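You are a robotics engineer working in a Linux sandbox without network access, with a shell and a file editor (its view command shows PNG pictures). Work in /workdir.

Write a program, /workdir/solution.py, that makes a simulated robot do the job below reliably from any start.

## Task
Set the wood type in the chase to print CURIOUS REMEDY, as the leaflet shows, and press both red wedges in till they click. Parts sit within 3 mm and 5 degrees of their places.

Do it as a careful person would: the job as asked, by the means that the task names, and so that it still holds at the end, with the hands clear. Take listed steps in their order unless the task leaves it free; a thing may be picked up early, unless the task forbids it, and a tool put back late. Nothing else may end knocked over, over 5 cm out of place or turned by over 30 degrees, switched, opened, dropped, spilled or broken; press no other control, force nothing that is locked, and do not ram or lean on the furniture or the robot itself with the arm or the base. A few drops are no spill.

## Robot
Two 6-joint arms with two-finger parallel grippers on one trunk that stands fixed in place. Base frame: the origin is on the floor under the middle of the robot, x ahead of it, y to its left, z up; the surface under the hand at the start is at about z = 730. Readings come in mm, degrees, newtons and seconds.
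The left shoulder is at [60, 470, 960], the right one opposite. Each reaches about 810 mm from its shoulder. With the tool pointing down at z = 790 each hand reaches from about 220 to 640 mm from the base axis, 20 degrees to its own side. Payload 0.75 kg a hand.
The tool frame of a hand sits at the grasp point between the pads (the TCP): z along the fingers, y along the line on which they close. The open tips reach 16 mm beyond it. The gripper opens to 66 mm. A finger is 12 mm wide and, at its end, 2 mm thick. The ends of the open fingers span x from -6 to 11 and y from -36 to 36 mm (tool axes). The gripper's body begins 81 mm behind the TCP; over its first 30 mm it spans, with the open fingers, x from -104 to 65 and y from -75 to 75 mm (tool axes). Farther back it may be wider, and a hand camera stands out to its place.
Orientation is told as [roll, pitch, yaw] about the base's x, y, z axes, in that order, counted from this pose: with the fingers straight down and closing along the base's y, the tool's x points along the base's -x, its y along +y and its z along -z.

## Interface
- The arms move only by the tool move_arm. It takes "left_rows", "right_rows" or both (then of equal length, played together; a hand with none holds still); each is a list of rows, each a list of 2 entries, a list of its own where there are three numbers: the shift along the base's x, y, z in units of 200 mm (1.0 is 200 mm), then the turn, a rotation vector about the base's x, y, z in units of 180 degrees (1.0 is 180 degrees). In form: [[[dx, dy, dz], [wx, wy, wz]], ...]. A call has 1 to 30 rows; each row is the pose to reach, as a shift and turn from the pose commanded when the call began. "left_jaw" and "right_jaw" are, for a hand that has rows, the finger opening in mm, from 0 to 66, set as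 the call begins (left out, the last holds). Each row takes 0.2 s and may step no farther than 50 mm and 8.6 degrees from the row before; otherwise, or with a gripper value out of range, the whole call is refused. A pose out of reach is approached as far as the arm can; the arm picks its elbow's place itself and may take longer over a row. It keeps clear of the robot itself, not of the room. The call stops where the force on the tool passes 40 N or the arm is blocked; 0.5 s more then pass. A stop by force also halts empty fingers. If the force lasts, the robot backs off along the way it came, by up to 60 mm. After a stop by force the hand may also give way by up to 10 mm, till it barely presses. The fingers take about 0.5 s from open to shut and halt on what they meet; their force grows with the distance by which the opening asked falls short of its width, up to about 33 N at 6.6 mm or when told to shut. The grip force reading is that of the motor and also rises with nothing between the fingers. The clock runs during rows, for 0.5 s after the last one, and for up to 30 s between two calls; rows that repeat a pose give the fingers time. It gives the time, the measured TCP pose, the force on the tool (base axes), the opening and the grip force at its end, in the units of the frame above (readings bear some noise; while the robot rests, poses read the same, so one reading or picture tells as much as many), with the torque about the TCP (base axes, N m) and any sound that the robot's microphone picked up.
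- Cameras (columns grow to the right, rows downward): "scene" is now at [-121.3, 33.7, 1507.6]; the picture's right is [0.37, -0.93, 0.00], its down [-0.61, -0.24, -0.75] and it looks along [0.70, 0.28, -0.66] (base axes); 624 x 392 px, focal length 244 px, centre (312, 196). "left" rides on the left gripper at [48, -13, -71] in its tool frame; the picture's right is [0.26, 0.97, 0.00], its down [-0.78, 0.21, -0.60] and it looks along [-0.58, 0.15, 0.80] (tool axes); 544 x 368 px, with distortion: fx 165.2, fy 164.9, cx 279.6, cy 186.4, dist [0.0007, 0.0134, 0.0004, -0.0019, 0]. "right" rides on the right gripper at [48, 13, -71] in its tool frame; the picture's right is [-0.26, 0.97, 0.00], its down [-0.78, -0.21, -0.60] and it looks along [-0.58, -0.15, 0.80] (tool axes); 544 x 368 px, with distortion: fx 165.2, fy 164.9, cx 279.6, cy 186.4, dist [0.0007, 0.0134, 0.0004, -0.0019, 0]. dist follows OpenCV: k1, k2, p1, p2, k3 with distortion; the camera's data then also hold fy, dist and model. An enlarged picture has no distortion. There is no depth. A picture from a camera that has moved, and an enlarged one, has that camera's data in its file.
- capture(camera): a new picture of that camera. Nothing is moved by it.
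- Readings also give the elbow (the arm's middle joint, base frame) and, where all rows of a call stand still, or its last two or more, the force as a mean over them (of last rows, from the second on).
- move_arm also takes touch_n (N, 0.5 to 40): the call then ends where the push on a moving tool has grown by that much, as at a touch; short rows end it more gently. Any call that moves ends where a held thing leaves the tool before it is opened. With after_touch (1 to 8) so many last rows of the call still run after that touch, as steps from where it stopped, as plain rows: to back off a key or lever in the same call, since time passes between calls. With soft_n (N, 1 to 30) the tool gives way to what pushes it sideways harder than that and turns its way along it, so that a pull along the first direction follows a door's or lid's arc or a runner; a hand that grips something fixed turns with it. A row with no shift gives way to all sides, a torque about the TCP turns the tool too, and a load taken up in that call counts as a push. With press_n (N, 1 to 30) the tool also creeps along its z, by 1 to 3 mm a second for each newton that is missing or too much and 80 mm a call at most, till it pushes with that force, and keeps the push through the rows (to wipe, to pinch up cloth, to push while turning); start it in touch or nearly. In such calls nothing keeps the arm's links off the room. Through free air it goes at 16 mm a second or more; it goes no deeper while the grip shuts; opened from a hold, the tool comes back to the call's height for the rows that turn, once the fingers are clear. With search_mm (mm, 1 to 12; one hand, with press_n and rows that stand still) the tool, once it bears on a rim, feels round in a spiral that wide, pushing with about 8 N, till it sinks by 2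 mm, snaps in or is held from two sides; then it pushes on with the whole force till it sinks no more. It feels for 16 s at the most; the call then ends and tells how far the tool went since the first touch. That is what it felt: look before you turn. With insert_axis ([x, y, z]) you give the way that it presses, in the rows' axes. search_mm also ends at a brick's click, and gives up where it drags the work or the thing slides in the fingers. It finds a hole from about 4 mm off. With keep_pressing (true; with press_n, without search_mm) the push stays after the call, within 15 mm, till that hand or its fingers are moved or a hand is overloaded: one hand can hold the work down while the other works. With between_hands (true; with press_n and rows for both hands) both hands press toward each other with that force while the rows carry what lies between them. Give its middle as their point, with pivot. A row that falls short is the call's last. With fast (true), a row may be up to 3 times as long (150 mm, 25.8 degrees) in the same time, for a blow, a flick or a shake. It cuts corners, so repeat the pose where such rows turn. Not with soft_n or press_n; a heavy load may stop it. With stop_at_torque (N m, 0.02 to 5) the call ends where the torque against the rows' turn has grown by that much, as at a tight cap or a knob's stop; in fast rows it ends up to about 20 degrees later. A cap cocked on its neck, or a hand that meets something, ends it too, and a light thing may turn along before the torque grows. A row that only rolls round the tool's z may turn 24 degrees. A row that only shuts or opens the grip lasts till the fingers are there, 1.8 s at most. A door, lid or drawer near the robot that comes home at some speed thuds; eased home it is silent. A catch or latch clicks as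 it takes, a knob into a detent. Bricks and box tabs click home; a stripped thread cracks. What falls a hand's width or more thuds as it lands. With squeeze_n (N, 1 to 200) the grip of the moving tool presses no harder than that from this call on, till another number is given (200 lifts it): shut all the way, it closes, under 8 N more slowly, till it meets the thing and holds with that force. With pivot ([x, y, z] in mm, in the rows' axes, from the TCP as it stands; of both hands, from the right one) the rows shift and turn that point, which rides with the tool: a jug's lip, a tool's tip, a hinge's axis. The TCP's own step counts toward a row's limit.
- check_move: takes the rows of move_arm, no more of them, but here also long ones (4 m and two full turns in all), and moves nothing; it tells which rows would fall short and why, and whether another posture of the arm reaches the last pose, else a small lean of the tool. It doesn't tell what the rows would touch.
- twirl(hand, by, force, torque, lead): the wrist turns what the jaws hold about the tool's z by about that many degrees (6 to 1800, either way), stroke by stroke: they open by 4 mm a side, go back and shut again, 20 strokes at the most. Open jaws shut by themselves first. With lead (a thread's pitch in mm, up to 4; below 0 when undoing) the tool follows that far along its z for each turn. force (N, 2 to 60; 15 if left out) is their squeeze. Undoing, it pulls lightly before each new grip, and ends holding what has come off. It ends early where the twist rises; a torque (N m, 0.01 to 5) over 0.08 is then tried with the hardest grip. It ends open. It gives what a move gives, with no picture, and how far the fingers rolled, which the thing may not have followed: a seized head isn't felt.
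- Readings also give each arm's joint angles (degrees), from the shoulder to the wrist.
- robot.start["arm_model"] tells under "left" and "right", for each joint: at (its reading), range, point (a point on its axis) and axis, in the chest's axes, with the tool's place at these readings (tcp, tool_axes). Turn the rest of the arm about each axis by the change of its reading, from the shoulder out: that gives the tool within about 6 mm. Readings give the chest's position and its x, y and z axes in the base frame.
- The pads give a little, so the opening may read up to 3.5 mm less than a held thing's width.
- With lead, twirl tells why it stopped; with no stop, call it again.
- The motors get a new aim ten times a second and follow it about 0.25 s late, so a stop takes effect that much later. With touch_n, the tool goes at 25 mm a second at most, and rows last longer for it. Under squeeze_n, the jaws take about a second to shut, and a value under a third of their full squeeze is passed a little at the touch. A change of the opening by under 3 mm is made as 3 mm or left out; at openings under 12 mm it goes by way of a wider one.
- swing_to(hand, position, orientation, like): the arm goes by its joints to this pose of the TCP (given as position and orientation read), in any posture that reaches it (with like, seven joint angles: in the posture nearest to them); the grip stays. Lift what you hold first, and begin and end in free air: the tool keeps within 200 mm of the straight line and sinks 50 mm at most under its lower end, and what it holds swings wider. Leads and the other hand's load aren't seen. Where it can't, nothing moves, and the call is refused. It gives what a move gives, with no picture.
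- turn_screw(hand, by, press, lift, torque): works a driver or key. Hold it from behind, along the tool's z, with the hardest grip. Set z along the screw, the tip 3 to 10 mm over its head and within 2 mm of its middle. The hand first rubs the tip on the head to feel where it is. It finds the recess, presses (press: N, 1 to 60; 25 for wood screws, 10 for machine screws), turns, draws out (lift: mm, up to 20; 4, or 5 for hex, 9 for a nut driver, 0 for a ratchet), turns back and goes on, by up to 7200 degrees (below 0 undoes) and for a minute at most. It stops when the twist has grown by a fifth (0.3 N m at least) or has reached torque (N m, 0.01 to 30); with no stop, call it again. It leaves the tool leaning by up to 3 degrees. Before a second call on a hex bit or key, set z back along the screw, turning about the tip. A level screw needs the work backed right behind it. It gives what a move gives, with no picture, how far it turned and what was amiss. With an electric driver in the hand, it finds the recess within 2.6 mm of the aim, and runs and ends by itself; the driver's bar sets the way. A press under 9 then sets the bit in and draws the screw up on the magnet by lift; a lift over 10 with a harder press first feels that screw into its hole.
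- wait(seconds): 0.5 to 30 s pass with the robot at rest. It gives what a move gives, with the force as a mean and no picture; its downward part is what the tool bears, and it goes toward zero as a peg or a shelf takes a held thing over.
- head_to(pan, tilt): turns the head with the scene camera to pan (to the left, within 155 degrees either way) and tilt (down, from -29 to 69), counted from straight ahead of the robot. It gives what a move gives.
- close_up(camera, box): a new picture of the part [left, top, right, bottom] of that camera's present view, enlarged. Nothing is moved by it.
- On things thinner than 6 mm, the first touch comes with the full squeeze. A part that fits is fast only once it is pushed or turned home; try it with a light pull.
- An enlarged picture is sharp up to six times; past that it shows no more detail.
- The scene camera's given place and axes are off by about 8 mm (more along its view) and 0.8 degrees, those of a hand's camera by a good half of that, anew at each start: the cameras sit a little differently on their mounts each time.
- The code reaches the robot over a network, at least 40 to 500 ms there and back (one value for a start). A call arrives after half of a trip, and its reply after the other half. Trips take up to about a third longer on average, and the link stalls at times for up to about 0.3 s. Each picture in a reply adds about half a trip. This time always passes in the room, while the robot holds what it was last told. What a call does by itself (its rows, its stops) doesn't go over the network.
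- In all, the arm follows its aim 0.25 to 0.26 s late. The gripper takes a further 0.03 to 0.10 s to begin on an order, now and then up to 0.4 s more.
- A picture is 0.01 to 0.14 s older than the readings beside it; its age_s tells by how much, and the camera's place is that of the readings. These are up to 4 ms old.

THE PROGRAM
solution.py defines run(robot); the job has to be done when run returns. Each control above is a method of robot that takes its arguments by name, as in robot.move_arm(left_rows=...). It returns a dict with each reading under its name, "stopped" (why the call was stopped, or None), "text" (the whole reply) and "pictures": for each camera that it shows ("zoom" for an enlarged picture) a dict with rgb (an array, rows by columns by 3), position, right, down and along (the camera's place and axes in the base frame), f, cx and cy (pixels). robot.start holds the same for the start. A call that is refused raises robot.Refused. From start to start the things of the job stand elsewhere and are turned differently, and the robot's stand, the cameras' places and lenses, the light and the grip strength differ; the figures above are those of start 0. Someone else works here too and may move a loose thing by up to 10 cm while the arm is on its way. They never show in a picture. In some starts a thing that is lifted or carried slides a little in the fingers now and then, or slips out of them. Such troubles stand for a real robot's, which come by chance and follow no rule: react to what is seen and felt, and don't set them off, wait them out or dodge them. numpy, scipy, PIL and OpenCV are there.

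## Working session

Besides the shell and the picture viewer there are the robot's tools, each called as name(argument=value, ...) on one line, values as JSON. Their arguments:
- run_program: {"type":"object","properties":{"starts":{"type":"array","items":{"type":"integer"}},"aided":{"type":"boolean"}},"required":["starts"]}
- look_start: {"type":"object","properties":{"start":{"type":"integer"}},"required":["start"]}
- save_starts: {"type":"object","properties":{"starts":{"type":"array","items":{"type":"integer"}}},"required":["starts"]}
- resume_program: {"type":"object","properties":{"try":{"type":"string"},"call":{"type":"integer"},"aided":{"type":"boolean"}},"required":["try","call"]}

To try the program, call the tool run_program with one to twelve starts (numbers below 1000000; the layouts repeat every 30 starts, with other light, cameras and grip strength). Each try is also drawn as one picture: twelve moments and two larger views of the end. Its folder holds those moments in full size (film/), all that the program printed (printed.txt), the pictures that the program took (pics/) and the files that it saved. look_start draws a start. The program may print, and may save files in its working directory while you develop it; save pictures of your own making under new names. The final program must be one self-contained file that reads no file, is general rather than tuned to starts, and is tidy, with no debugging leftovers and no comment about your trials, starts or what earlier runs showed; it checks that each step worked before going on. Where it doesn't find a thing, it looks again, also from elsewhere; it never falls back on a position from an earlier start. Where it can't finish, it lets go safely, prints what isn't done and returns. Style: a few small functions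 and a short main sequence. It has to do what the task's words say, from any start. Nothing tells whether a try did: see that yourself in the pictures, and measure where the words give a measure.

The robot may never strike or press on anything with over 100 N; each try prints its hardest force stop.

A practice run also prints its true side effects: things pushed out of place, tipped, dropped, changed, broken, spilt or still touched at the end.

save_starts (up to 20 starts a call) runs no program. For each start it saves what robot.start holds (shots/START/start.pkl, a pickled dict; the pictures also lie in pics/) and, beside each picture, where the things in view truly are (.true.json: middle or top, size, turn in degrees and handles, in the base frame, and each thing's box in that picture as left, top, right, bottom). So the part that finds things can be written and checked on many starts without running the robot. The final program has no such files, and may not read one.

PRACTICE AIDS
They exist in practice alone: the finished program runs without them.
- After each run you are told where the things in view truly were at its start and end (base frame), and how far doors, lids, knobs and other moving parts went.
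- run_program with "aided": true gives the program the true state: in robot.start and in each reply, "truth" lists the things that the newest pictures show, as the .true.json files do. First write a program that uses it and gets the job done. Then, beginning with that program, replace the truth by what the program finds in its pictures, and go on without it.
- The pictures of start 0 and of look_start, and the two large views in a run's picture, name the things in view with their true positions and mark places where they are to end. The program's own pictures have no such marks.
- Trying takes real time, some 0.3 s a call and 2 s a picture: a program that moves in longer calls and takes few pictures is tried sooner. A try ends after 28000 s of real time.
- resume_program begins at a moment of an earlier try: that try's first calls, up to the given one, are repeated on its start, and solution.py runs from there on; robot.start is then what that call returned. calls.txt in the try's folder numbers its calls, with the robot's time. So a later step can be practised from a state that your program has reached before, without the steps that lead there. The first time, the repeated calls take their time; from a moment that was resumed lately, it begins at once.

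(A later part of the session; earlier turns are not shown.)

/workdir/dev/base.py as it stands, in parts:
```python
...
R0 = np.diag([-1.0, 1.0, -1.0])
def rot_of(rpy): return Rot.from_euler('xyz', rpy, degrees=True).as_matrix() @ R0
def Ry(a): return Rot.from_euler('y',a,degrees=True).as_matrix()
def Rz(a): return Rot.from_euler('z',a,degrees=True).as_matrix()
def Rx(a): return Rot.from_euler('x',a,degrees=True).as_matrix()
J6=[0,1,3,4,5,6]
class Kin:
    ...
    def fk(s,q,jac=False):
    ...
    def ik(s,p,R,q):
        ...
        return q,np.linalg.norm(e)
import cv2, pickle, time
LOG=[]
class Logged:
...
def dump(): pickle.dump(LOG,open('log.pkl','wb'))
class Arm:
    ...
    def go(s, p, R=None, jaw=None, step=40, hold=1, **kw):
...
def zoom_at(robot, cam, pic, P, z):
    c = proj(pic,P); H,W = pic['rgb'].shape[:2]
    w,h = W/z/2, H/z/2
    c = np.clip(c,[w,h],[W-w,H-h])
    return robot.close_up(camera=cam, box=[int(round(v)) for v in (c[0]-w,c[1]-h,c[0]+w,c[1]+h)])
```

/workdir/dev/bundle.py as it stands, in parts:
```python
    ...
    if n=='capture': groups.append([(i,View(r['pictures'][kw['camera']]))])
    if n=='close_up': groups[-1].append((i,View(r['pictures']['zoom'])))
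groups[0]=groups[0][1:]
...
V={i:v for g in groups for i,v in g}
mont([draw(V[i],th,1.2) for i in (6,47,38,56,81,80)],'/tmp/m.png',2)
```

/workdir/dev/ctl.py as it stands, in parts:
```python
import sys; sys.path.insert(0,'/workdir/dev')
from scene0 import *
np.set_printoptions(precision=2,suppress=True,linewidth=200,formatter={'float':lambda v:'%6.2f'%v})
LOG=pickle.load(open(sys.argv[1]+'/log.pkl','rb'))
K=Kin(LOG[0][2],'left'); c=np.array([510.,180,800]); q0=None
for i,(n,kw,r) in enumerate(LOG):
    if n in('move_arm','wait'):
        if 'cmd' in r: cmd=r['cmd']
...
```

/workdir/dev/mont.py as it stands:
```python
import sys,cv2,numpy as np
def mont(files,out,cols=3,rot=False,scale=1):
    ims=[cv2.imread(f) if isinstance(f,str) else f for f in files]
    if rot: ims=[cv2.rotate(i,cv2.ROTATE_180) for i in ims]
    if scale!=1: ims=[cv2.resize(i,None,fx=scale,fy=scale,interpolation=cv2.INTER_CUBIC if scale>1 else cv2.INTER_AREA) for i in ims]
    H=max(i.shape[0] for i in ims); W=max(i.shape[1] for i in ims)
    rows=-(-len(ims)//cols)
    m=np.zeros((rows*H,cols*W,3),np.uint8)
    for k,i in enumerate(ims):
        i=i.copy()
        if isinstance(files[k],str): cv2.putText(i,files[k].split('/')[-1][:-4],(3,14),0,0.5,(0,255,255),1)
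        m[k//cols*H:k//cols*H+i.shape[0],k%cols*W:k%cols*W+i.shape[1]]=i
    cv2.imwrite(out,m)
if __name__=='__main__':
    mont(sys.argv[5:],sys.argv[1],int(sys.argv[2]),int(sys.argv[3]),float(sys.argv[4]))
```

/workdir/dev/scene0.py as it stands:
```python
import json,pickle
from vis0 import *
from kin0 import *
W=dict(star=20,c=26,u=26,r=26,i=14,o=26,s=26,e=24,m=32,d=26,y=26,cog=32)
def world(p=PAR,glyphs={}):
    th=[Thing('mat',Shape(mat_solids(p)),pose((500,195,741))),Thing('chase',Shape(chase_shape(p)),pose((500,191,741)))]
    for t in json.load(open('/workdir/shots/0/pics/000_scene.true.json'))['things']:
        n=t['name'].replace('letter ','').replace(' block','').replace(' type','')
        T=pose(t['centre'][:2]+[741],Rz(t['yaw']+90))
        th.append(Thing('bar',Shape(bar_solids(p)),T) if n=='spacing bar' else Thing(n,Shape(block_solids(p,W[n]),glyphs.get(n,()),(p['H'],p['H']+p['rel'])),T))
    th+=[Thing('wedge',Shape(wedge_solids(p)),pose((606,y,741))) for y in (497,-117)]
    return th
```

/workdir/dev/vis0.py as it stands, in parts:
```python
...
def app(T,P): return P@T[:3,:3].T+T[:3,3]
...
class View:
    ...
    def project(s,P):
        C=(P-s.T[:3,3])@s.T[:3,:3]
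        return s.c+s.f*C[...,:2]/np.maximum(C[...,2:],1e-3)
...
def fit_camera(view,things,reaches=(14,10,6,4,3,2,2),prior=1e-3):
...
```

```bash
cd /workdir; cat >> dev/kin0.py <<'EOF'
def rpy_of(R): return Rot.from_matrix(R@R0).as_euler('xyz',degrees=True)
def q_est(K,r,side):
    qr=np.radians(np.array(r[side+'_joint angles'])[J6]); q=qr.copy()
    p=np.array(r[side+'_position']); R=rot_of(r[side+'_orientation']); el=np.array(r[side+'_elbow'])
    for it in range(2):
        pp,RR,J=K.fk(q,True)
        Rs=Rot.from_rotvec(K.ax[:2]*(q-K.q0)[:2,None]).as_matrix()
        e=K.pt[0]+Rs[0]@(K.pt[1]+Rs[1]@(K.pt[2]-K.pt[1])-K.pt[0])
        Je=np.zeros((3,6)); Je[:,:2]=(J[:3,:2].T+np.cross(J[3:,:2].T,e-pp)).T
        A=np.vstack([J[:3],57.3*J[3:],57.3*np.eye(6),Je*.5])
        b=np.r_[p-pp,57.3*Rot.from_matrix(R@RR.T).as_rotvec(),57.3*(qr-q),(el-e)*.5]
        q=q+np.linalg.lstsq(A,b,rcond=None)[0]
    return q
EOF
python3 - <<'EOF'
s=open('/workdir/dev/base.py').read()
i=s.index('import cv2, pickle, time')
open('/workdir/dev/base.py','w').write(open('/workdir/dev/kin0.py').read()+s[i:])
EOF
cat dev/base.py > solution.py; cat >> solution.py <<'EOF'
def run(robot):
    robot=Logged(robot)
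    L = Arm(robot,'left'); L.cR=R0.copy()
    R=Rx(-10)@Rz(90)@R0
    c=np.array([510.,180,810])
    L.go(c+[0,0,60],R)
    L.r=robot.swing_to(hand='left',position=list(c+[0,0,40]),orientation=list(rpy_of(R)))
    L.cp=c+[0,0,40]; L.r['cmd']=('left',L.cp,R)
    print(L.r['text'])
    L.go(c,R)
    q0,_=L.K.ik(c,R,L.q)
    for j,st,n in [(0,.1,7),(1,.25,7),(2,.25,7),(3,.2,6),(4,.15,7),(5,.2,6)]:
        for v in list(np.arange(1,n+1))+list(np.arange(n-1,-n-1,-1))+list(np.arange(-n+1,1)):
            q=q0.copy(); q[j]+=np.radians(v*st)
            r=L.go(*L.K.fk(q),hold=0); r['j']=j; r['qc']=q
    dump()
EOF
cat > dev/ctl2.py <<'EOF'
import sys; sys.path.insert(0,'/workdir/dev')
from scene0 import *
import matplotlib; matplotlib.use('Agg'); import matplotlib.pyplot as plt
runs=sys.argv[1:]
fig,ax=plt.subplots(len(runs),6,figsize=(20,3.6*len(runs)),squeeze=False)
for k,run in enumerate(runs):
    LOG=pickle.load(open(run+'/log.pkl','rb')); K=Kin(LOG[0][2],'left')
    D=[(r['j'],r['qc'],q_est(K,r,'left')) for n,kw,r in LOG if 'j' in r]
    q0=D[-1][1]
    for j in range(6):
        a=np.degrees([(d[1][j]-q0[j],d[2][j]-q0[j]) for d in D if d[0]==j])
        ax[k,j].plot(a[:,0],a[:,1],'.-'); ax[k,j].plot(a[:,0],a[:,0],'k:'); ax[k,j].grid(); ax[k,j].set_title(f'j{j+1}')
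plt.tight_layout(); plt.savefig('/tmp/m.png',dpi=80)
EOF
python3 -c "import matplotlib; print(matplotlib.__version__)"
```

```text
Traceback (most recent call last):
  File "<string>", line 1, in <module>
    import matplotlib; print(matplotlib.__version__)
    ^^^^^^^^^^^^^^^^^
ModuleNotFoundError: No module named 'matplotlib'
```

run_program(starts=[0,1,2], aided=true)

```text
start 0: the program ran to its end; ended at 141 s after 163 calls; force stops 0; side effects: none; picture: runs/008_start0/film.png
truly, at the start (base frame, mm): spacing bar middle [625.0, 195.0, 747.0], turned -89.0 degrees; star type block middle [606.0, 365.0, 753.0], turned 85.0 degrees; letter c block middle [528.0, 15.0, 753.0], turned -88.0 degrees; letter u block middle [450.0, 15.0, 753.0], turned -92.0 degrees; letter r block middle [528.0, -51.0, 753.0], turned -83.0 degrees; letter i block middle [606.0, 431.0, 753.0], turned -94.0 degrees; letter o block middle [528.0, 497.0, 753.0], turned -97.0 degrees; letter u block middle [450.0, 365.0, 753.0], turned -92.0 degrees; letter s block middle [450.0, -51.0, 753.0], turned 97.0 degrees; letter r block middle [528.0, 431.0, 753.0], turned -84.0 degrees; letter e block middle [450.0, 431.0, 753.0], turned 85.0 degrees; letter m block middle [606.0, 15.0, 753.0], turned -91.0 degrees; letter e block middle [528.0, -117.0, 753.0], turned -83.0 degrees; letter d block middle [450.0, 497.0, 753.0], turned 96.0 degrees; letter y block middle [450.0, -117.0, 753.0], turned -88.0 degrees; cog type block middle [528.0, 365.0, 753.0], turned -88.0 degrees
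truly, at the end (base frame, mm): spacing bar middle [625.0, 195.0, 747.0], turned -89.0 degrees; star type block middle [606.0, 365.0, 753.0], turned 85.0 degrees; letter c block middle [528.0, 15.0, 753.0], turned -88.0 degrees; letter u block middle [450.0, 15.0, 753.0], turned -92.0 degrees; letter r block middle [528.0, -51.0, 753.0], turned -83.0 degrees; letter i block middle [606.0, 431.0, 753.0], turned -94.0 degrees; letter o block middle [528.0, 497.0, 753.0], turned -97.0 degrees; letter u block middle [450.0, 365.0, 753.0], turned -92.0 degrees; letter s block middle [450.0, -51.0, 753.0], turned 97.0 degrees; letter r block middle [528.0, 431.0, 753.0], turned -84.0 degrees; letter e block middle [450.0, 431.0, 753.0], turned 85.0 degrees; letter m block middle [606.0, 15.0, 753.0], turned -91.0 degrees; letter e block middle [528.0, -117.0, 753.0], turned -83.0 degrees; letter d block middle [450.0, 497.0, 753.0], turned 96.0 degrees; letter y block middle [450.0, -117.0, 753.0], turned -88.0 degrees; cog type block middle [528.0, 365.0, 753.0], turned -88.0 degrees
time_s: 4.2
left_position: [508.6, 181.1, 846.6]
left_orientation: [0.5, 9.5, 89.9]
left_wrist_force: [0.4, 0.3, 2.2]
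left_wrist_torque: [0.16, 0.09, -0.03]
left_finger_gap: 66.0
left_grasp_force: 0.0
left_joint angles: [29.6, 39.9, 0.0, 71.2, 9.5, 64.9, 115.7]
left_elbow: [267.0, 351.9, 1152.0]
right_position: [331.7, -119.7, 1019.5]
right_orientation: [-0.7, 0.5, 0.1]
right_wrist_force: [0.8, -0.3, -0.2]
right_wrist_torque: [0.1, -0.02, 0.0]
right_finger_gap: 66.0
right_grasp_force: 0.0
right_joint angles: [52.2, 17.4, 0.0, 74.4, 0.0, 89.1, 52.0]
right_elbow: [150.2, -354.1, 1228.9]
chest position: [0.1, 0.0, 960.1]
chest axes: [[1.0, 0.0, 0.0], [0.0, 1.0, 0.0], [0.0, 0.0, 1.0]]
head pan, tilt: [21.5, 41.2]

start 1: the program ran to its end; ended at 200 s after 163 calls; force stops 0; side effects: none; picture: runs/008_start1/film.png
truly, at the start (base frame, mm): spacing bar middle [625.0, 195.0, 747.0], turned -89.0 degrees; star type block middle [606.0, 365.0, 753.0], turned 85.0 degrees; letter c block middle [528.0, 15.0, 753.0], turned -88.0 degrees; letter u block middle [450.0, 15.0, 753.0], turned -92.0 degrees; letter r block middle [528.0, -51.0, 753.0], turned -83.0 degrees; letter i block middle [606.0, 431.0, 753.0], turned -94.0 degrees; letter o block middle [528.0, 497.0, 753.0], turned -97.0 degrees; letter u block middle [450.0, 365.0, 753.0], turned -92.0 degrees; letter s block middle [450.0, -51.0, 753.0], turned 97.0 degrees; letter r block middle [528.0, 431.0, 753.0], turned -84.0 degrees; letter e block middle [450.0, 431.0, 753.0], turned 85.0 degrees; letter m block middle [606.0, 15.0, 753.0], turned -91.0 degrees; letter e block middle [528.0, -117.0, 753.0], turned -83.0 degrees; letter d block middle [450.0, 497.0, 753.0], turned 96.0 degrees; letter y block middle [450.0, -117.0, 753.0], turned -88.0 degrees; cog type block middle [528.0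, 365.0, 753.0], turned -88.0 degrees
truly, at the end (base frame, mm): spacing bar middle [625.0, 195.0, 747.0], turned -89.0 degrees; star type block middle [606.0, 365.0, 753.0], turned 85.0 degrees; letter c block middle [528.0, 15.0, 753.0], turned -88.0 degrees; letter u block middle [450.0, 15.0, 753.0], turned -92.0 degrees; letter r block middle [528.0, -51.0, 753.0], turned -83.0 degrees; letter i block middle [606.0, 431.0, 753.0], turned -94.0 degrees; letter o block middle [528.0, 497.0, 753.0], turned -97.0 degrees; letter u block middle [450.0, 365.0, 753.0], turned -92.0 degrees; letter s block middle [450.0, -51.0, 753.0], turned 97.0 degrees; letter r block middle [528.0, 431.0, 753.0], turned -84.0 degrees; letter e block middle [450.0, 431.0, 753.0], turned 85.0 degrees; letter m block middle [606.0, 15.0, 753.0], turned -91.0 degrees; letter e block middle [528.0, -117.0, 753.0], turned -83.0 degrees; letter d block middle [450.0, 497.0, 753.0], turned 96.0 degrees; letter y block middle [450.0, -117.0, 753.0], turned -88.0 degrees; cog type block middle [528.0, 365.0, 753.0], turned -88.0 degrees
time_s: 4.7
left_position: [509.5, 182.4, 846.9]
left_orientation: [0.4, 9.7, 90.1]
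left_wrist_force: [1.7, -0.8, 3.4]
left_wrist_torque: [0.18, 0.17, -0.07]
left_finger_gap: 66.0
left_grasp_force: 0.0
left_joint angles: [29.4, 39.9, 0.0, 71.3, 9.6, 64.7, 115.6]
left_elbow: [267.0, 353.0, 1151.9]
right_position: [368.8, -194.9, 986.9]
right_orientation: [-0.6, 0.6, 0.2]
right_wrist_force: [-0.1, -1.5, -1.0]
right_wrist_torque: [0.02, -0.01, 0.0]
right_finger_gap: 66.0
right_grasp_force: 0.0
right_joint angles: [41.7, 12.2, 0.0, 88.2, 0.0, 80.5, 41.5]
right_elbow: [151.0, -389.1, 1241.1]
chest position: [0.1, 0.1, 960.1]
chest axes: [[1.0, 0.0, 0.0], [0.0, 1.0, 0.0], [0.0, 0.0, 1.0]]
head pan, tilt: [17.2, 42.4]

start 2: the program ran to its end; ended at 140 s after 163 calls; force stops 0; side effects: none; picture: runs/008_start2/film.png
truly, at the start (base frame, mm): spacing bar middle [625.0, 195.0, 747.0], turned -89.0 degrees; star type block middle [606.0, 365.0, 753.0], turned 85.0 degrees; letter c block middle [528.0, 15.0, 753.0], turned -88.0 degrees; letter u block middle [450.0, 15.0, 753.0], turned -92.0 degrees; letter r block middle [528.0, -51.0, 753.0], turned -83.0 degrees; letter i block middle [606.0, 431.0, 753.0], turned -94.0 degrees; letter o block middle [528.0, 497.0, 753.0], turned -97.0 degrees; letter u block middle [450.0, 365.0, 753.0], turned -92.0 degrees; letter s block middle [450.0, -51.0, 753.0], turned 97.0 degrees; letter r block middle [528.0, 431.0, 753.0], turned -84.0 degrees; letter e block middle [450.0, 431.0, 753.0], turned 85.0 degrees; letter m block middle [606.0, 15.0, 753.0], turned -91.0 degrees; letter e block middle [528.0, -117.0, 753.0], turned -83.0 degrees; letter d block middle [450.0, 497.0, 753.0], turned 96.0 degrees; letter y block middle [450.0, -117.0, 753.0], turned -88.0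 degrees; cog type block middle [528.0, 365.0, 753.0], turned -88.0 degrees
truly, at the end (base frame, mm): spacing bar middle [625.0, 195.0, 747.0], turned -89.0 degrees; star type block middle [606.0, 365.0, 753.0], turned 85.0 degrees; letter c block middle [528.0, 15.0, 753.0], turned -88.0 degrees; letter u block middle [450.0, 15.0, 753.0], turned -92.0 degrees; letter r block middle [528.0, -51.0, 753.0], turned -83.0 degrees; letter i block middle [606.0, 431.0, 753.0], turned -94.0 degrees; letter o block middle [528.0, 497.0, 753.0], turned -97.0 degrees; letter u block middle [450.0, 365.0, 753.0], turned -92.0 degrees; letter s block middle [450.0, -51.0, 753.0], turned 97.0 degrees; letter r block middle [528.0, 431.0, 753.0], turned -84.0 degrees; letter e block middle [450.0, 431.0, 753.0], turned 85.0 degrees; letter m block middle [606.0, 15.0, 753.0], turned -91.0 degrees; letter e block middle [528.0, -117.0, 753.0], turned -83.0 degrees; letter d block middle [450.0, 497.0, 753.0], turned 96.0 degrees; letter y block middle [450.0, -117.0, 753.0], turned -88.0 degrees; cog type block middle [528.0, 365.0, 753.0], turned -88.0 degrees
time_s: 4.1
left_position: [508.7, 181.3, 846.2]
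left_orientation: [0.5, 9.4, 89.8]
left_wrist_force: [2.3, -0.7, 2.4]
left_wrist_torque: [0.15, 0.14, -0.03]
left_finger_gap: 66.1
left_grasp_force: 0.0
left_joint angles: [29.6, 40.0, 0.0, 71.1, 9.4, 64.9, 115.6]
left_elbow: [267.1, 351.9, 1151.1]
right_position: [326.1, -133.5, 1025.3]
right_orientation: [-0.7, 0.6, 0.2]
right_wrist_force: [-0.1, -0.7, -0.3]
right_wrist_torque: [0.09, -0.08, -0.03]
right_finger_gap: 66.1
right_grasp_force: 0.0
right_joint angles: [51.6, 14.4, 0.0, 77.6, 0.1, 88.9, 51.3]
right_elbow: [142.1, -366.1, 1236.1]
chest position: [0.2, -0.0, 960.1]
chest axes: [[1.0, 0.0, 0.0], [0.0, 1.0, 0.0], [0.0, 0.0, 1.0]]
head pan, tilt: [25.3, 38.7]
```

```bash
cd /workdir; cat > dev/plot.py <<'EOF'
import numpy as np,cv2
CO=[(200,0,0),(0,140,0),(0,0,220),(180,0,180),(0,160,200),(90,90,90),(200,160,0)]
def panel(curves,title='',w=520,h=400,diag=False,lines=True):
    im=np.full((h,w,3),255,np.uint8); a=np.vstack(curves); lo=a.min(0); hi=a.max(0); pad=(hi-lo)*.06+1e-6; lo-=pad; hi+=pad
    f=lambda p:(int(40+(p[0]-lo[0])/(hi[0]-lo[0])*(w-45)),int(h-20-(p[1]-lo[1])/(hi[1]-lo[1])*(h-40)))
    for k in (0,1):
        st=10**np.floor(np.log10((hi[k]-lo[k])/4)); st*=min([m for m in (1,2,5,10) if (hi[k]-lo[k])/(st*m)<11])
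        for v in np.arange(np.ceil(lo[k]/st)*st,hi[k],st):
            p,q=lo.copy(),hi.copy(); p[k]=q[k]=v; cv2.line(im,f(p),f(q),(215,215,215) if abs(v)>1e-9 else (120,120,120),1)
            cv2.putText(im,'%g'%round(v,4),(f(p)[0]-10,h-5) if k==0 else (0,f(p)[1]+4),0,.38,(0,0,0),1)
    if diag: m=max(lo),min(hi); cv2.line(im,f((m[0],m[0])),f((m[1],m[1])),(0,0,0),1)
    for c,col in zip(curves,CO*9):
        for i,p in enumerate(c):
            cv2.circle(im,f(p),2,col,-1)
            if i and lines: cv2.line(im,f(c[i-1]),f(p),col,1,cv2.LINE_AA)
    cv2.putText(im,title,(45,14),0,.5,(0,0,0),1); return im
EOF
cat > dev/ctl2.py <<'EOF'
import sys; sys.path.insert(0,'/workdir/dev')
from scene0 import *
from plot import panel
from mont import mont
C=[[] for j in range(6)]
for k,run in enumerate(sys.argv[1:]):
    LOG=pickle.load(open(run+'/log.pkl','rb')); K=Kin(LOG[0][2],'left')
    D=[(r['j'],r['qc'],q_est(K,r,'left')) for n,kw,r in LOG if 'j' in r]
    q0=D[-1][1]
    for j in range(6): C[j].append(np.degrees([(d[1][j]-q0[j],d[2][j]-q0[j]) for d in D if d[0]==j]))
mont([panel(C[j],f'j{j+1}',diag=True) for j in range(6)],'/tmp/m.png',3)
EOF
python3 dev/ctl2.py runs/008_start{0,1,2}
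```

```text
(no output)
```

View /tmp/m.png

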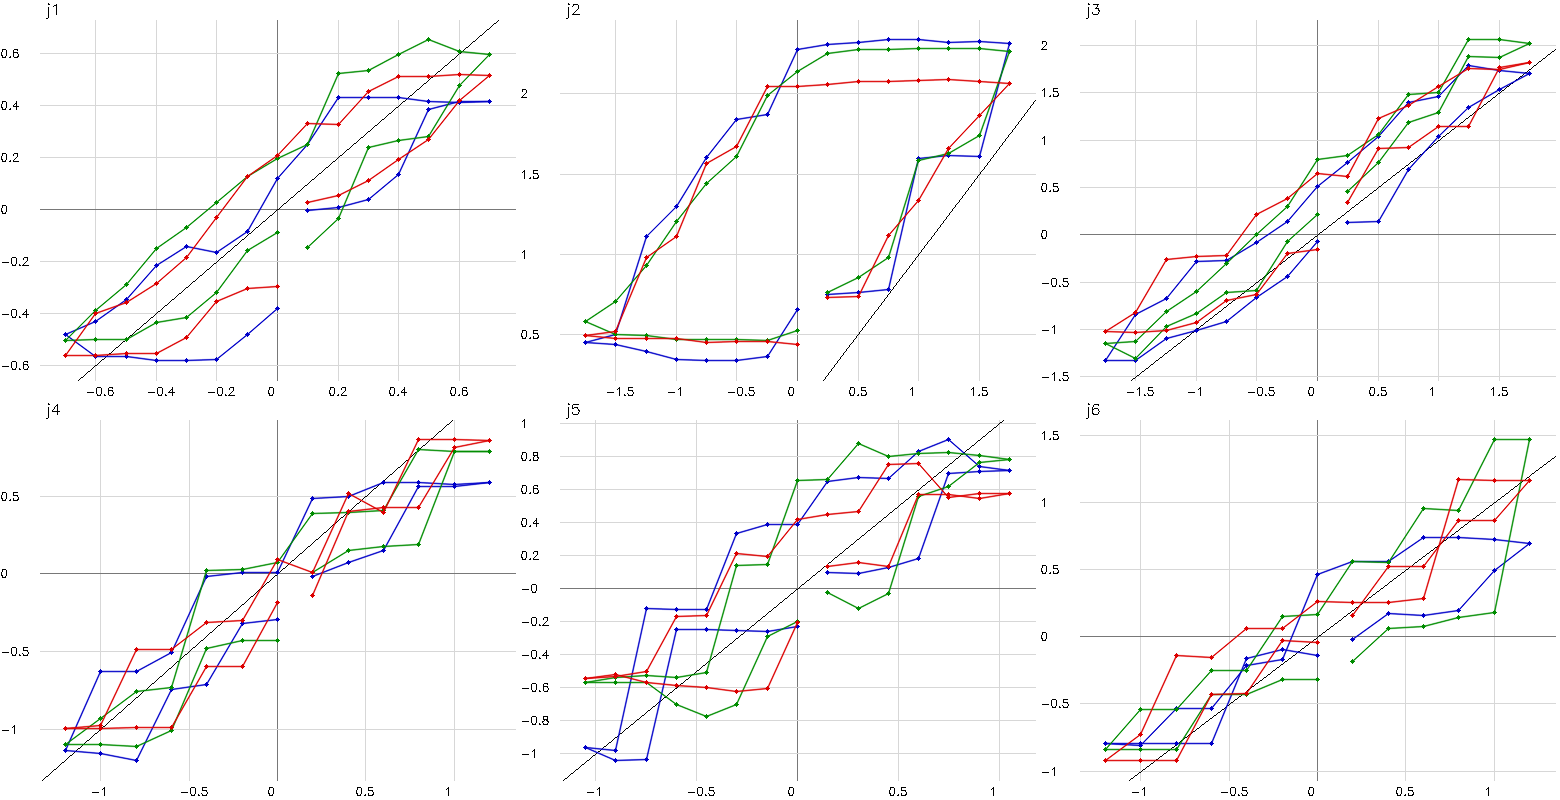

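```bash
cd /workdir; cat dev/base.py > solution.py; cat >> solution.py <<'EOF'
def run(robot):
    robot=Logged(robot)
    L = Arm(robot,'left'); L.cR=R0.copy()
    c=np.array([330.,150,1130])
    L.go([330,150,1050],R0)
    robot.head_to(pan=16, tilt=38)
    pic = robot.capture(camera='scene')['pictures']['scene']
    d=c-pic['position']; az=np.degrees(np.arctan2(d[1],d[0])); el=np.degrees(np.arctan2(-d[2],np.hypot(d[0],d[1])))
    for yaw,jaw in [(0,36),(0,66),(90,36),(-90,36),(-45,36)]:
        L.go(c,Rz(az)@Ry(el)@Rz(yaw)@R0,jaw=jaw,hold=4)
        zoom_at(robot,'scene',pic,L.p-20*L.R[:,2],6)
        zoom_at(robot,'scene',pic,L.p-60*L.R[:,2],3)
    dump()
EOF
```

```text
(no output)
```

run_program(starts=[0], aided=true)

```text
start 0: the program ran to its end; ended at 5 s after 13 calls; force stops 0; side effects: none; picture: runs/009_start0/film.png
truly, at the start (base frame, mm): spacing bar middle [625.0, 195.0, 747.0], turned -89.0 degrees; star type block middle [606.0, 365.0, 753.0], turned 85.0 degrees; letter c block middle [528.0, 15.0, 753.0], turned -88.0 degrees; letter u block middle [450.0, 15.0, 753.0], turned -92.0 degrees; letter r block middle [528.0, -51.0, 753.0], turned -83.0 degrees; letter i block middle [606.0, 431.0, 753.0], turned -94.0 degrees; letter o block middle [528.0, 497.0, 753.0], turned -97.0 degrees; letter u block middle [450.0, 365.0, 753.0], turned -92.0 degrees; letter s block middle [450.0, -51.0, 753.0], turned 97.0 degrees; letter r block middle [528.0, 431.0, 753.0], turned -84.0 degrees; letter e block middle [450.0, 431.0, 753.0], turned 85.0 degrees; letter m block middle [606.0, 15.0, 753.0], turned -91.0 degrees; letter e block middle [528.0, -117.0, 753.0], turned -83.0 degrees; letter d block middle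 [450.0, 497.0, 753.0], turned 96.0 degrees; letter y block middle [450.0, -117.0, 753.0], turned -88.0 degrees; cog type block middle [528.0, 365.0, 753.0], turned -88.0 degrees
truly, at the end (base frame, mm): spacing bar middle [625.0, 195.0, 747.0], turned -89.0 degrees; star type block middle [606.0, 365.0, 753.0], turned 85.0 degrees; letter c block middle [528.0, 15.0, 753.0], turned -88.0 degrees; letter u block middle [450.0, 15.0, 753.0], turned -92.0 degrees; letter r block middle [528.0, -51.0, 753.0], turned -83.0 degrees; letter i block middle [606.0, 431.0, 753.0], turned -94.0 degrees; letter o block middle [528.0, 497.0, 753.0], turned -97.0 degrees; letter u block middle [450.0, 365.0, 753.0], turned -92.0 degrees; letter s block middle [450.0, -51.0, 753.0], turned 97.0 degrees; letter r block middle [528.0, 431.0, 753.0], turned -84.0 degrees; letter e block middle [450.0, 431.0, 753.0], turned 85.0 degrees; letter m block middle [606.0, 15.0, 753.0], turned -91.0 degrees; letter e block middle [528.0, -117.0, 753.0], turned -83.0 degrees; letter d block middle [450.0, 497.0, 753.0], turned 96.0 degrees; letter y block middle [450.0, -117.0, 753.0], turned -88.0 degrees; cog type block middle [528.0, 365.0, 753.0], turned -88.0 degrees
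UNREACHABLE [ 330.  150. 1130.] 9.69145978775699
UNREACHABLE [ 330.  150. 1130.] 9.69145978775699
UNREACHABLE [ 330.  150. 1130.] 9.349137081619254
UNREACHABLE [ 330.  150. 1130.] 9.91531536956152
UNREACHABLE [ 330.  150. 1130.] 9.87432855458151
```

```bash
cd /workdir; sed -i 's/c=np.array(\[330.,150,1130\])/c=np.array([330.,150,1080])/; s/@Ry(el)@/@Ry(30)@/' solution.py; python3 - <<'EOF'
import sys; sys.path.insert(0,'/workdir/dev')
from kin0 import *
import pickle
K=Kin(pickle.load(open('/workdir/shots/0/start.pkl','rb')),'left')
for yaw in (0,90,-90): 
    q,e=K.ik(np.array([330.,150,1080]),Rz(16)@Ry(30)@Rz(yaw)@R0,K.q0); print(np.degrees(q).round(),e)
EOF
```

```text
[ 39.  23.  60.  26. 114.  62.] 0.0008238552568262585
[ 39.  23.  60.  26. 114. 152.] 6.763458960745696e-07
[ 39.  23.  60.  26. 114. -28.] 0.00018228924869188743
```

run_program(starts=[0], aided=true)

```text
start 0: the program ran to its end; ended at 18 s after 17 calls; force stops 0; side effects: none; picture: runs/010_start0/film.png
truly, at the start (base frame, mm): spacing bar middle [625.0, 195.0, 747.0], turned -89.0 degrees; star type block middle [606.0, 365.0, 753.0], turned 85.0 degrees; letter c block middle [528.0, 15.0, 753.0], turned -88.0 degrees; letter u block middle [450.0, 15.0, 753.0], turned -92.0 degrees; letter r block middle [528.0, -51.0, 753.0], turned -83.0 degrees; letter i block middle [606.0, 431.0, 753.0], turned -94.0 degrees; letter o block middle [528.0, 497.0, 753.0], turned -97.0 degrees; letter u block middle [450.0, 365.0, 753.0], turned -92.0 degrees; letter s block middle [450.0, -51.0, 753.0], turned 97.0 degrees; letter r block middle [528.0, 431.0, 753.0], turned -84.0 degrees; letter e block middle [450.0, 431.0, 753.0], turned 85.0 degrees;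 letter m block middle [606.0, 15.0, 753.0], turned -91.0 degrees; letter e block middle [528.0, -117.0, 753.0], turned -83.0 degrees; letter d block middle [450.0, 497.0, 753.0], turned 96.0 degrees; letter y block middle [450.0, -117.0, 753.0], turned -88.0 degrees; cog type block middle [528.0, 365.0, 753.0], turned -88.0 degrees
truly, at the end (base frame, mm): spacing bar middle [625.0, 195.0, 747.0], turned -89.0 degrees; star type block middle [606.0, 365.0, 753.0], turned 85.0 degrees; letter c block middle [528.0, 15.0, 753.0], turned -88.0 degrees; letter u block middle [450.0, 15.0, 753.0], turned -92.0 degrees; letter r block middle [528.0, -51.0, 753.0], turned -83.0 degrees; letter i block middle [606.0, 431.0, 753.0], turned -94.0 degrees; letter o block middle [528.0, 497.0, 753.0], turned -97.0 degrees; letter u block middle [450.0, 365.0, 753.0], turned -92.0 degrees; letter s block middle [450.0, -51.0, 753.0], turned 97.0 degrees; letter r block middle [528.0, 431.0, 753.0], turned -84.0 degrees; letter e block middle [450.0, 431.0, 753.0], turned 85.0 degrees; letter m block middle [606.0, 15.0, 753.0], turned -91.0 degrees; letter e block middle [528.0, -117.0, 753.0], turned -83.0 degrees; letter d block middle [450.0, 497.0, 753.0], turned 96.0 degrees; letter y block middle [450.0, -117.0, 753.0], turned -88.0 degrees; cog type block middle [528.0, 365.0, 753.0], turned -88.0 degrees
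UNREACHABLE [ 330.  150. 1080.] 546.6151493586374
```

```bash
cd /workdir; python3 - <<'EOF'
import sys; sys.path.insert(0,'/workdir/dev')
from scene0 import *
from mont import mont
LOG=pickle.load(open('runs/010_start0/log.pkl','rb'))
ims=[]
for i,(n,kw,r) in enumerate(LOG):
    if n=='move_arm': last=r
    if n=='close_up' and LOG[i-1][0]=='move_arm':
        pic=r['pictures']['zoom']; v=View(pic); R=rot_of(last['left_orientation']); p=np.array(last['left_position'])
        d=R.T@(p-pic['position']); ax=0 if abs(d[1])>abs(d[0]) else 1
        res=.2; a=np.arange(-65,65,res); z=np.arange(-70,30,res); Z,A=np.meshgrid(z,a,indexing='ij')
        P=np.zeros(Z.shape+(3,)); P[...,ax]=A; P[...,2]=Z
        if ax==0: P[...,1]=-np.sign(d[1])*18
        uv=v.project(P@R.T+p).astype('f4')
        im=cv2.remap(pic['rgb'],uv[...,0],uv[...,1],cv2.INTER_CUBIC)[:,:,::-1]
        im=(255*(im/255.)**.6).astype('u1').copy()
        for t in range(-60,61,10):
            u=int((t+65)/res); cv2.line(im,(u,0),(u,500),(0,255,255),1) if t==0 else None; cv2.putText(im,str(t),(u-8,495),0,.35,(0,0,255),1); cv2.line(im,(u,478),(u,485),(0,0,255),1)
        for t in range(-60,30,10):
            u=int((t+70)/res); cv2.line(im,(0,u),(650 if t==0 else 10,u),(0,255,255),1); cv2.putText(im,str(t),(12,u+4),0,.35,(0,0,255),1)
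        cv2.putText(im,'xy'[ax]+' gap %.1f'%last['left_finger_gap']+str((d/np.linalg.norm(d)).round(2)),(50,14),0,.5,(0,255,255),1)
        ims.append(im)
mont(ims,'/tmp/m.png',2)
EOF
```

```text
(no output)
```

View /tmp/m.png

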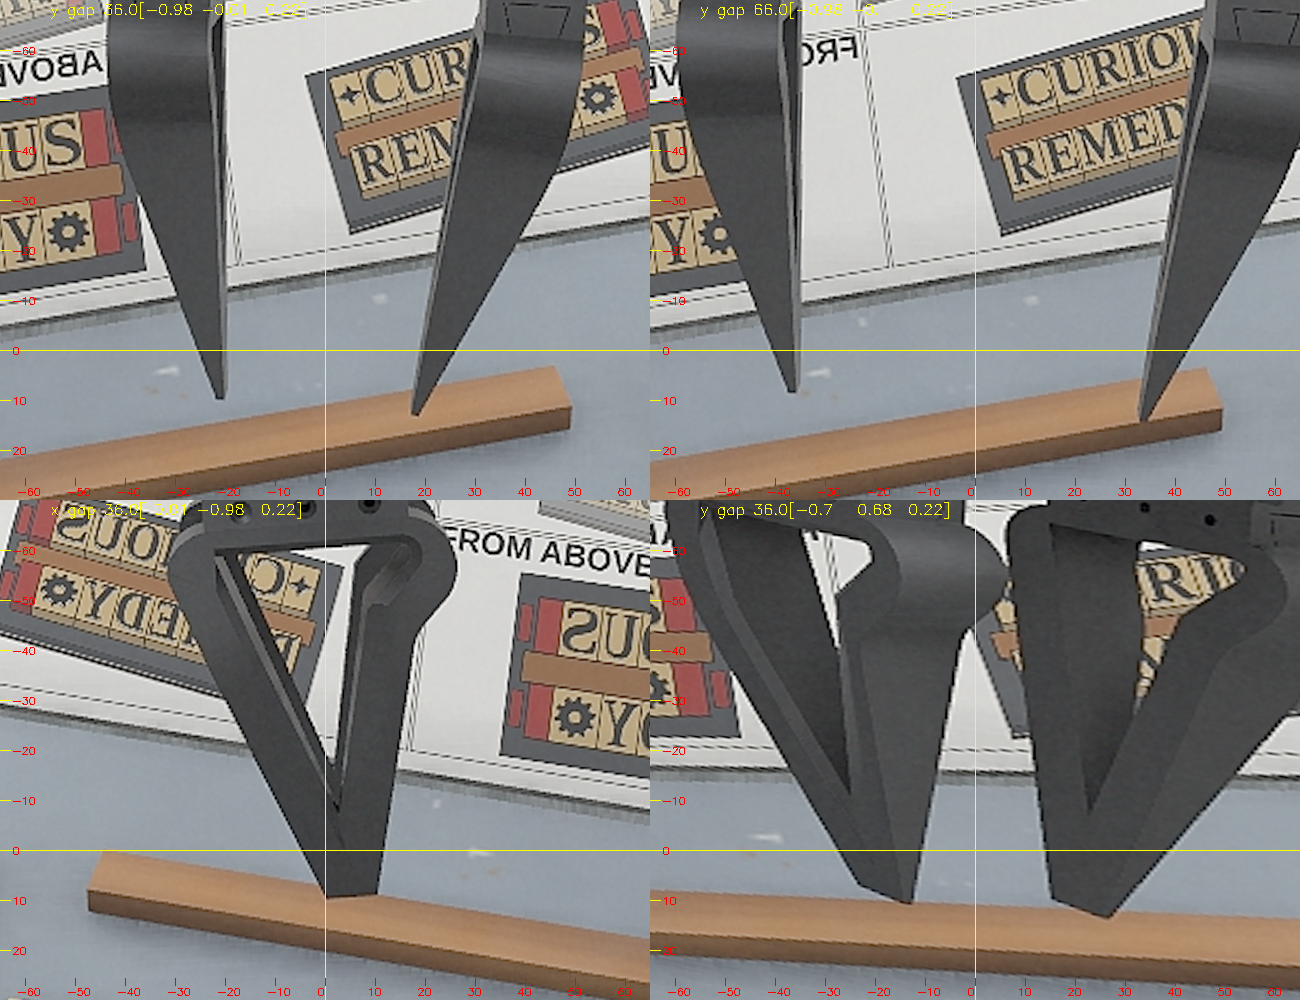

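```bash
cd /workdir; cat > dev/glyphs.py <<'EOF'
import sys; sys.path.insert(0,'/workdir/dev')
from scene0 import *
from mont import mont
LOG=pickle.load(open('/workdir/runs/006_start0/log.pkl','rb'))
p,th,VT=pickle.load(open('/workdir/dev/bundle.pkl','rb'))
res=.1; ims=[]; G={}
use={'d':[11],'e':[14],'u':[17],'cog':[20],'r':[23],'o':[26],'i':[32],'star':[35],'y':[73],'s':[76],'c':[66,53,8],'m':[69,66,8]}
for name,ids in use.items():
    w=W[name]; xs=np.arange(19,-19,-res); ys=np.arange(17,-17,-res); X,Y=np.meshgrid(xs,ys,indexing='ij')
    acc=[]
    for i in ids:
        v=View(LOG[i][2]['pictures']['zoom']); v.T,v.c=VT[i]
        t=min([t for t in th if t.name==name],key=lambda t:np.linalg.norm(v.project(t.T[:3,3])-[272,185]))
        if len(ids)==1: fit_camera(v,[th[0],t],(2,2),prior=.3)
        uv=v.project(app(t.T,np.stack([X,Y,np.full_like(X,23.2)],-1))).astype('f4')
        im=cv2.remap(v.rgb,uv[...,0],uv[...,1],cv2.INTER_CUBIC); 
        if len(ids)>1 or True: ims.append(im[:,:,::-1].copy())
        r=im[...,0].astype('f4'); ins=(np.abs(X)<17)&(np.abs(Y)<w/2-1)
        lo,hi=np.percentile(r[ins],8),np.percentile(r[ins],70)
        a=(r-lo)/(hi-lo); acc.append(a)
    a=np.max(acc,0); m=((cv2.GaussianBlur(a,(0,0),1)<.33)&(np.abs(X)<17.2)&(np.abs(Y)<w/2-.7)).astype('u1')
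    m=cv2.morphologyEx(m,cv2.MORPH_OPEN,np.ones((5,5)))
    cs,h=cv2.findContours(m,cv2.RETR_CCOMP,cv2.CHAIN_APPROX_NONE); loops=[]
    for c,hh in zip(cs,h[0]):
        if cv2.contourArea(c)<900: continue
        c=cv2.approxPolyDP(c,2.6,True)[:,0]; L=np.c_[19-c[:,1]*res,17-c[:,0]*res]
        area=.5*(L[:,0]*np.roll(L[:,1],-1)-L[:,1]*np.roll(L[:,0],-1)).sum()
        if (area>0)!=(hh[3]<0): L=L[::-1]
        loops.append(L)
        for k in range(len(ids)): cv2.polylines(ims[-1-k],[c],True,(0,255,0),1)
    G[name]=loops; print(name,[len(l) for l in loops],np.vstack(loops).min(0).round(1),np.vstack(loops).max(0).round(1))
pickle.dump(G,open('/workdir/dev/glyphs.pkl','wb'))
mont(ims,'/tmp/m.png',6,False,.8)
EOF
python3 dev/glyphs.py; fc-list 2>/dev/null | head -3
```

```text
d [16, 15] [-14.4 -10.9] [14.4 11. ]
e [35] [-14.4  -9.8] [14.4 10.1]
u [43] [-14.4 -11. ] [14.4 10.9]
cog [49, 13] [-13.4 -13.3] [13.4 13.2]
r [26, 11] [-14.4 -11. ] [14.4 10.8]
o [19, 17] [-14.4 -11. ] [14.4 10.8]
i [13] [-14.4  -5. ] [14.4  4.9]
star [12] [-7.9 -7.9] [7.8 8. ]
y [29] [-14.4 -11. ] [14.4 10.9]
s [44] [-14.3 -10.9] [14.4 11. ]
c [39] [-15.  -10.8] [14.1 10.6]
m [7, 12] [-16.5  -8.1] [ 5.7 11.2]
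```

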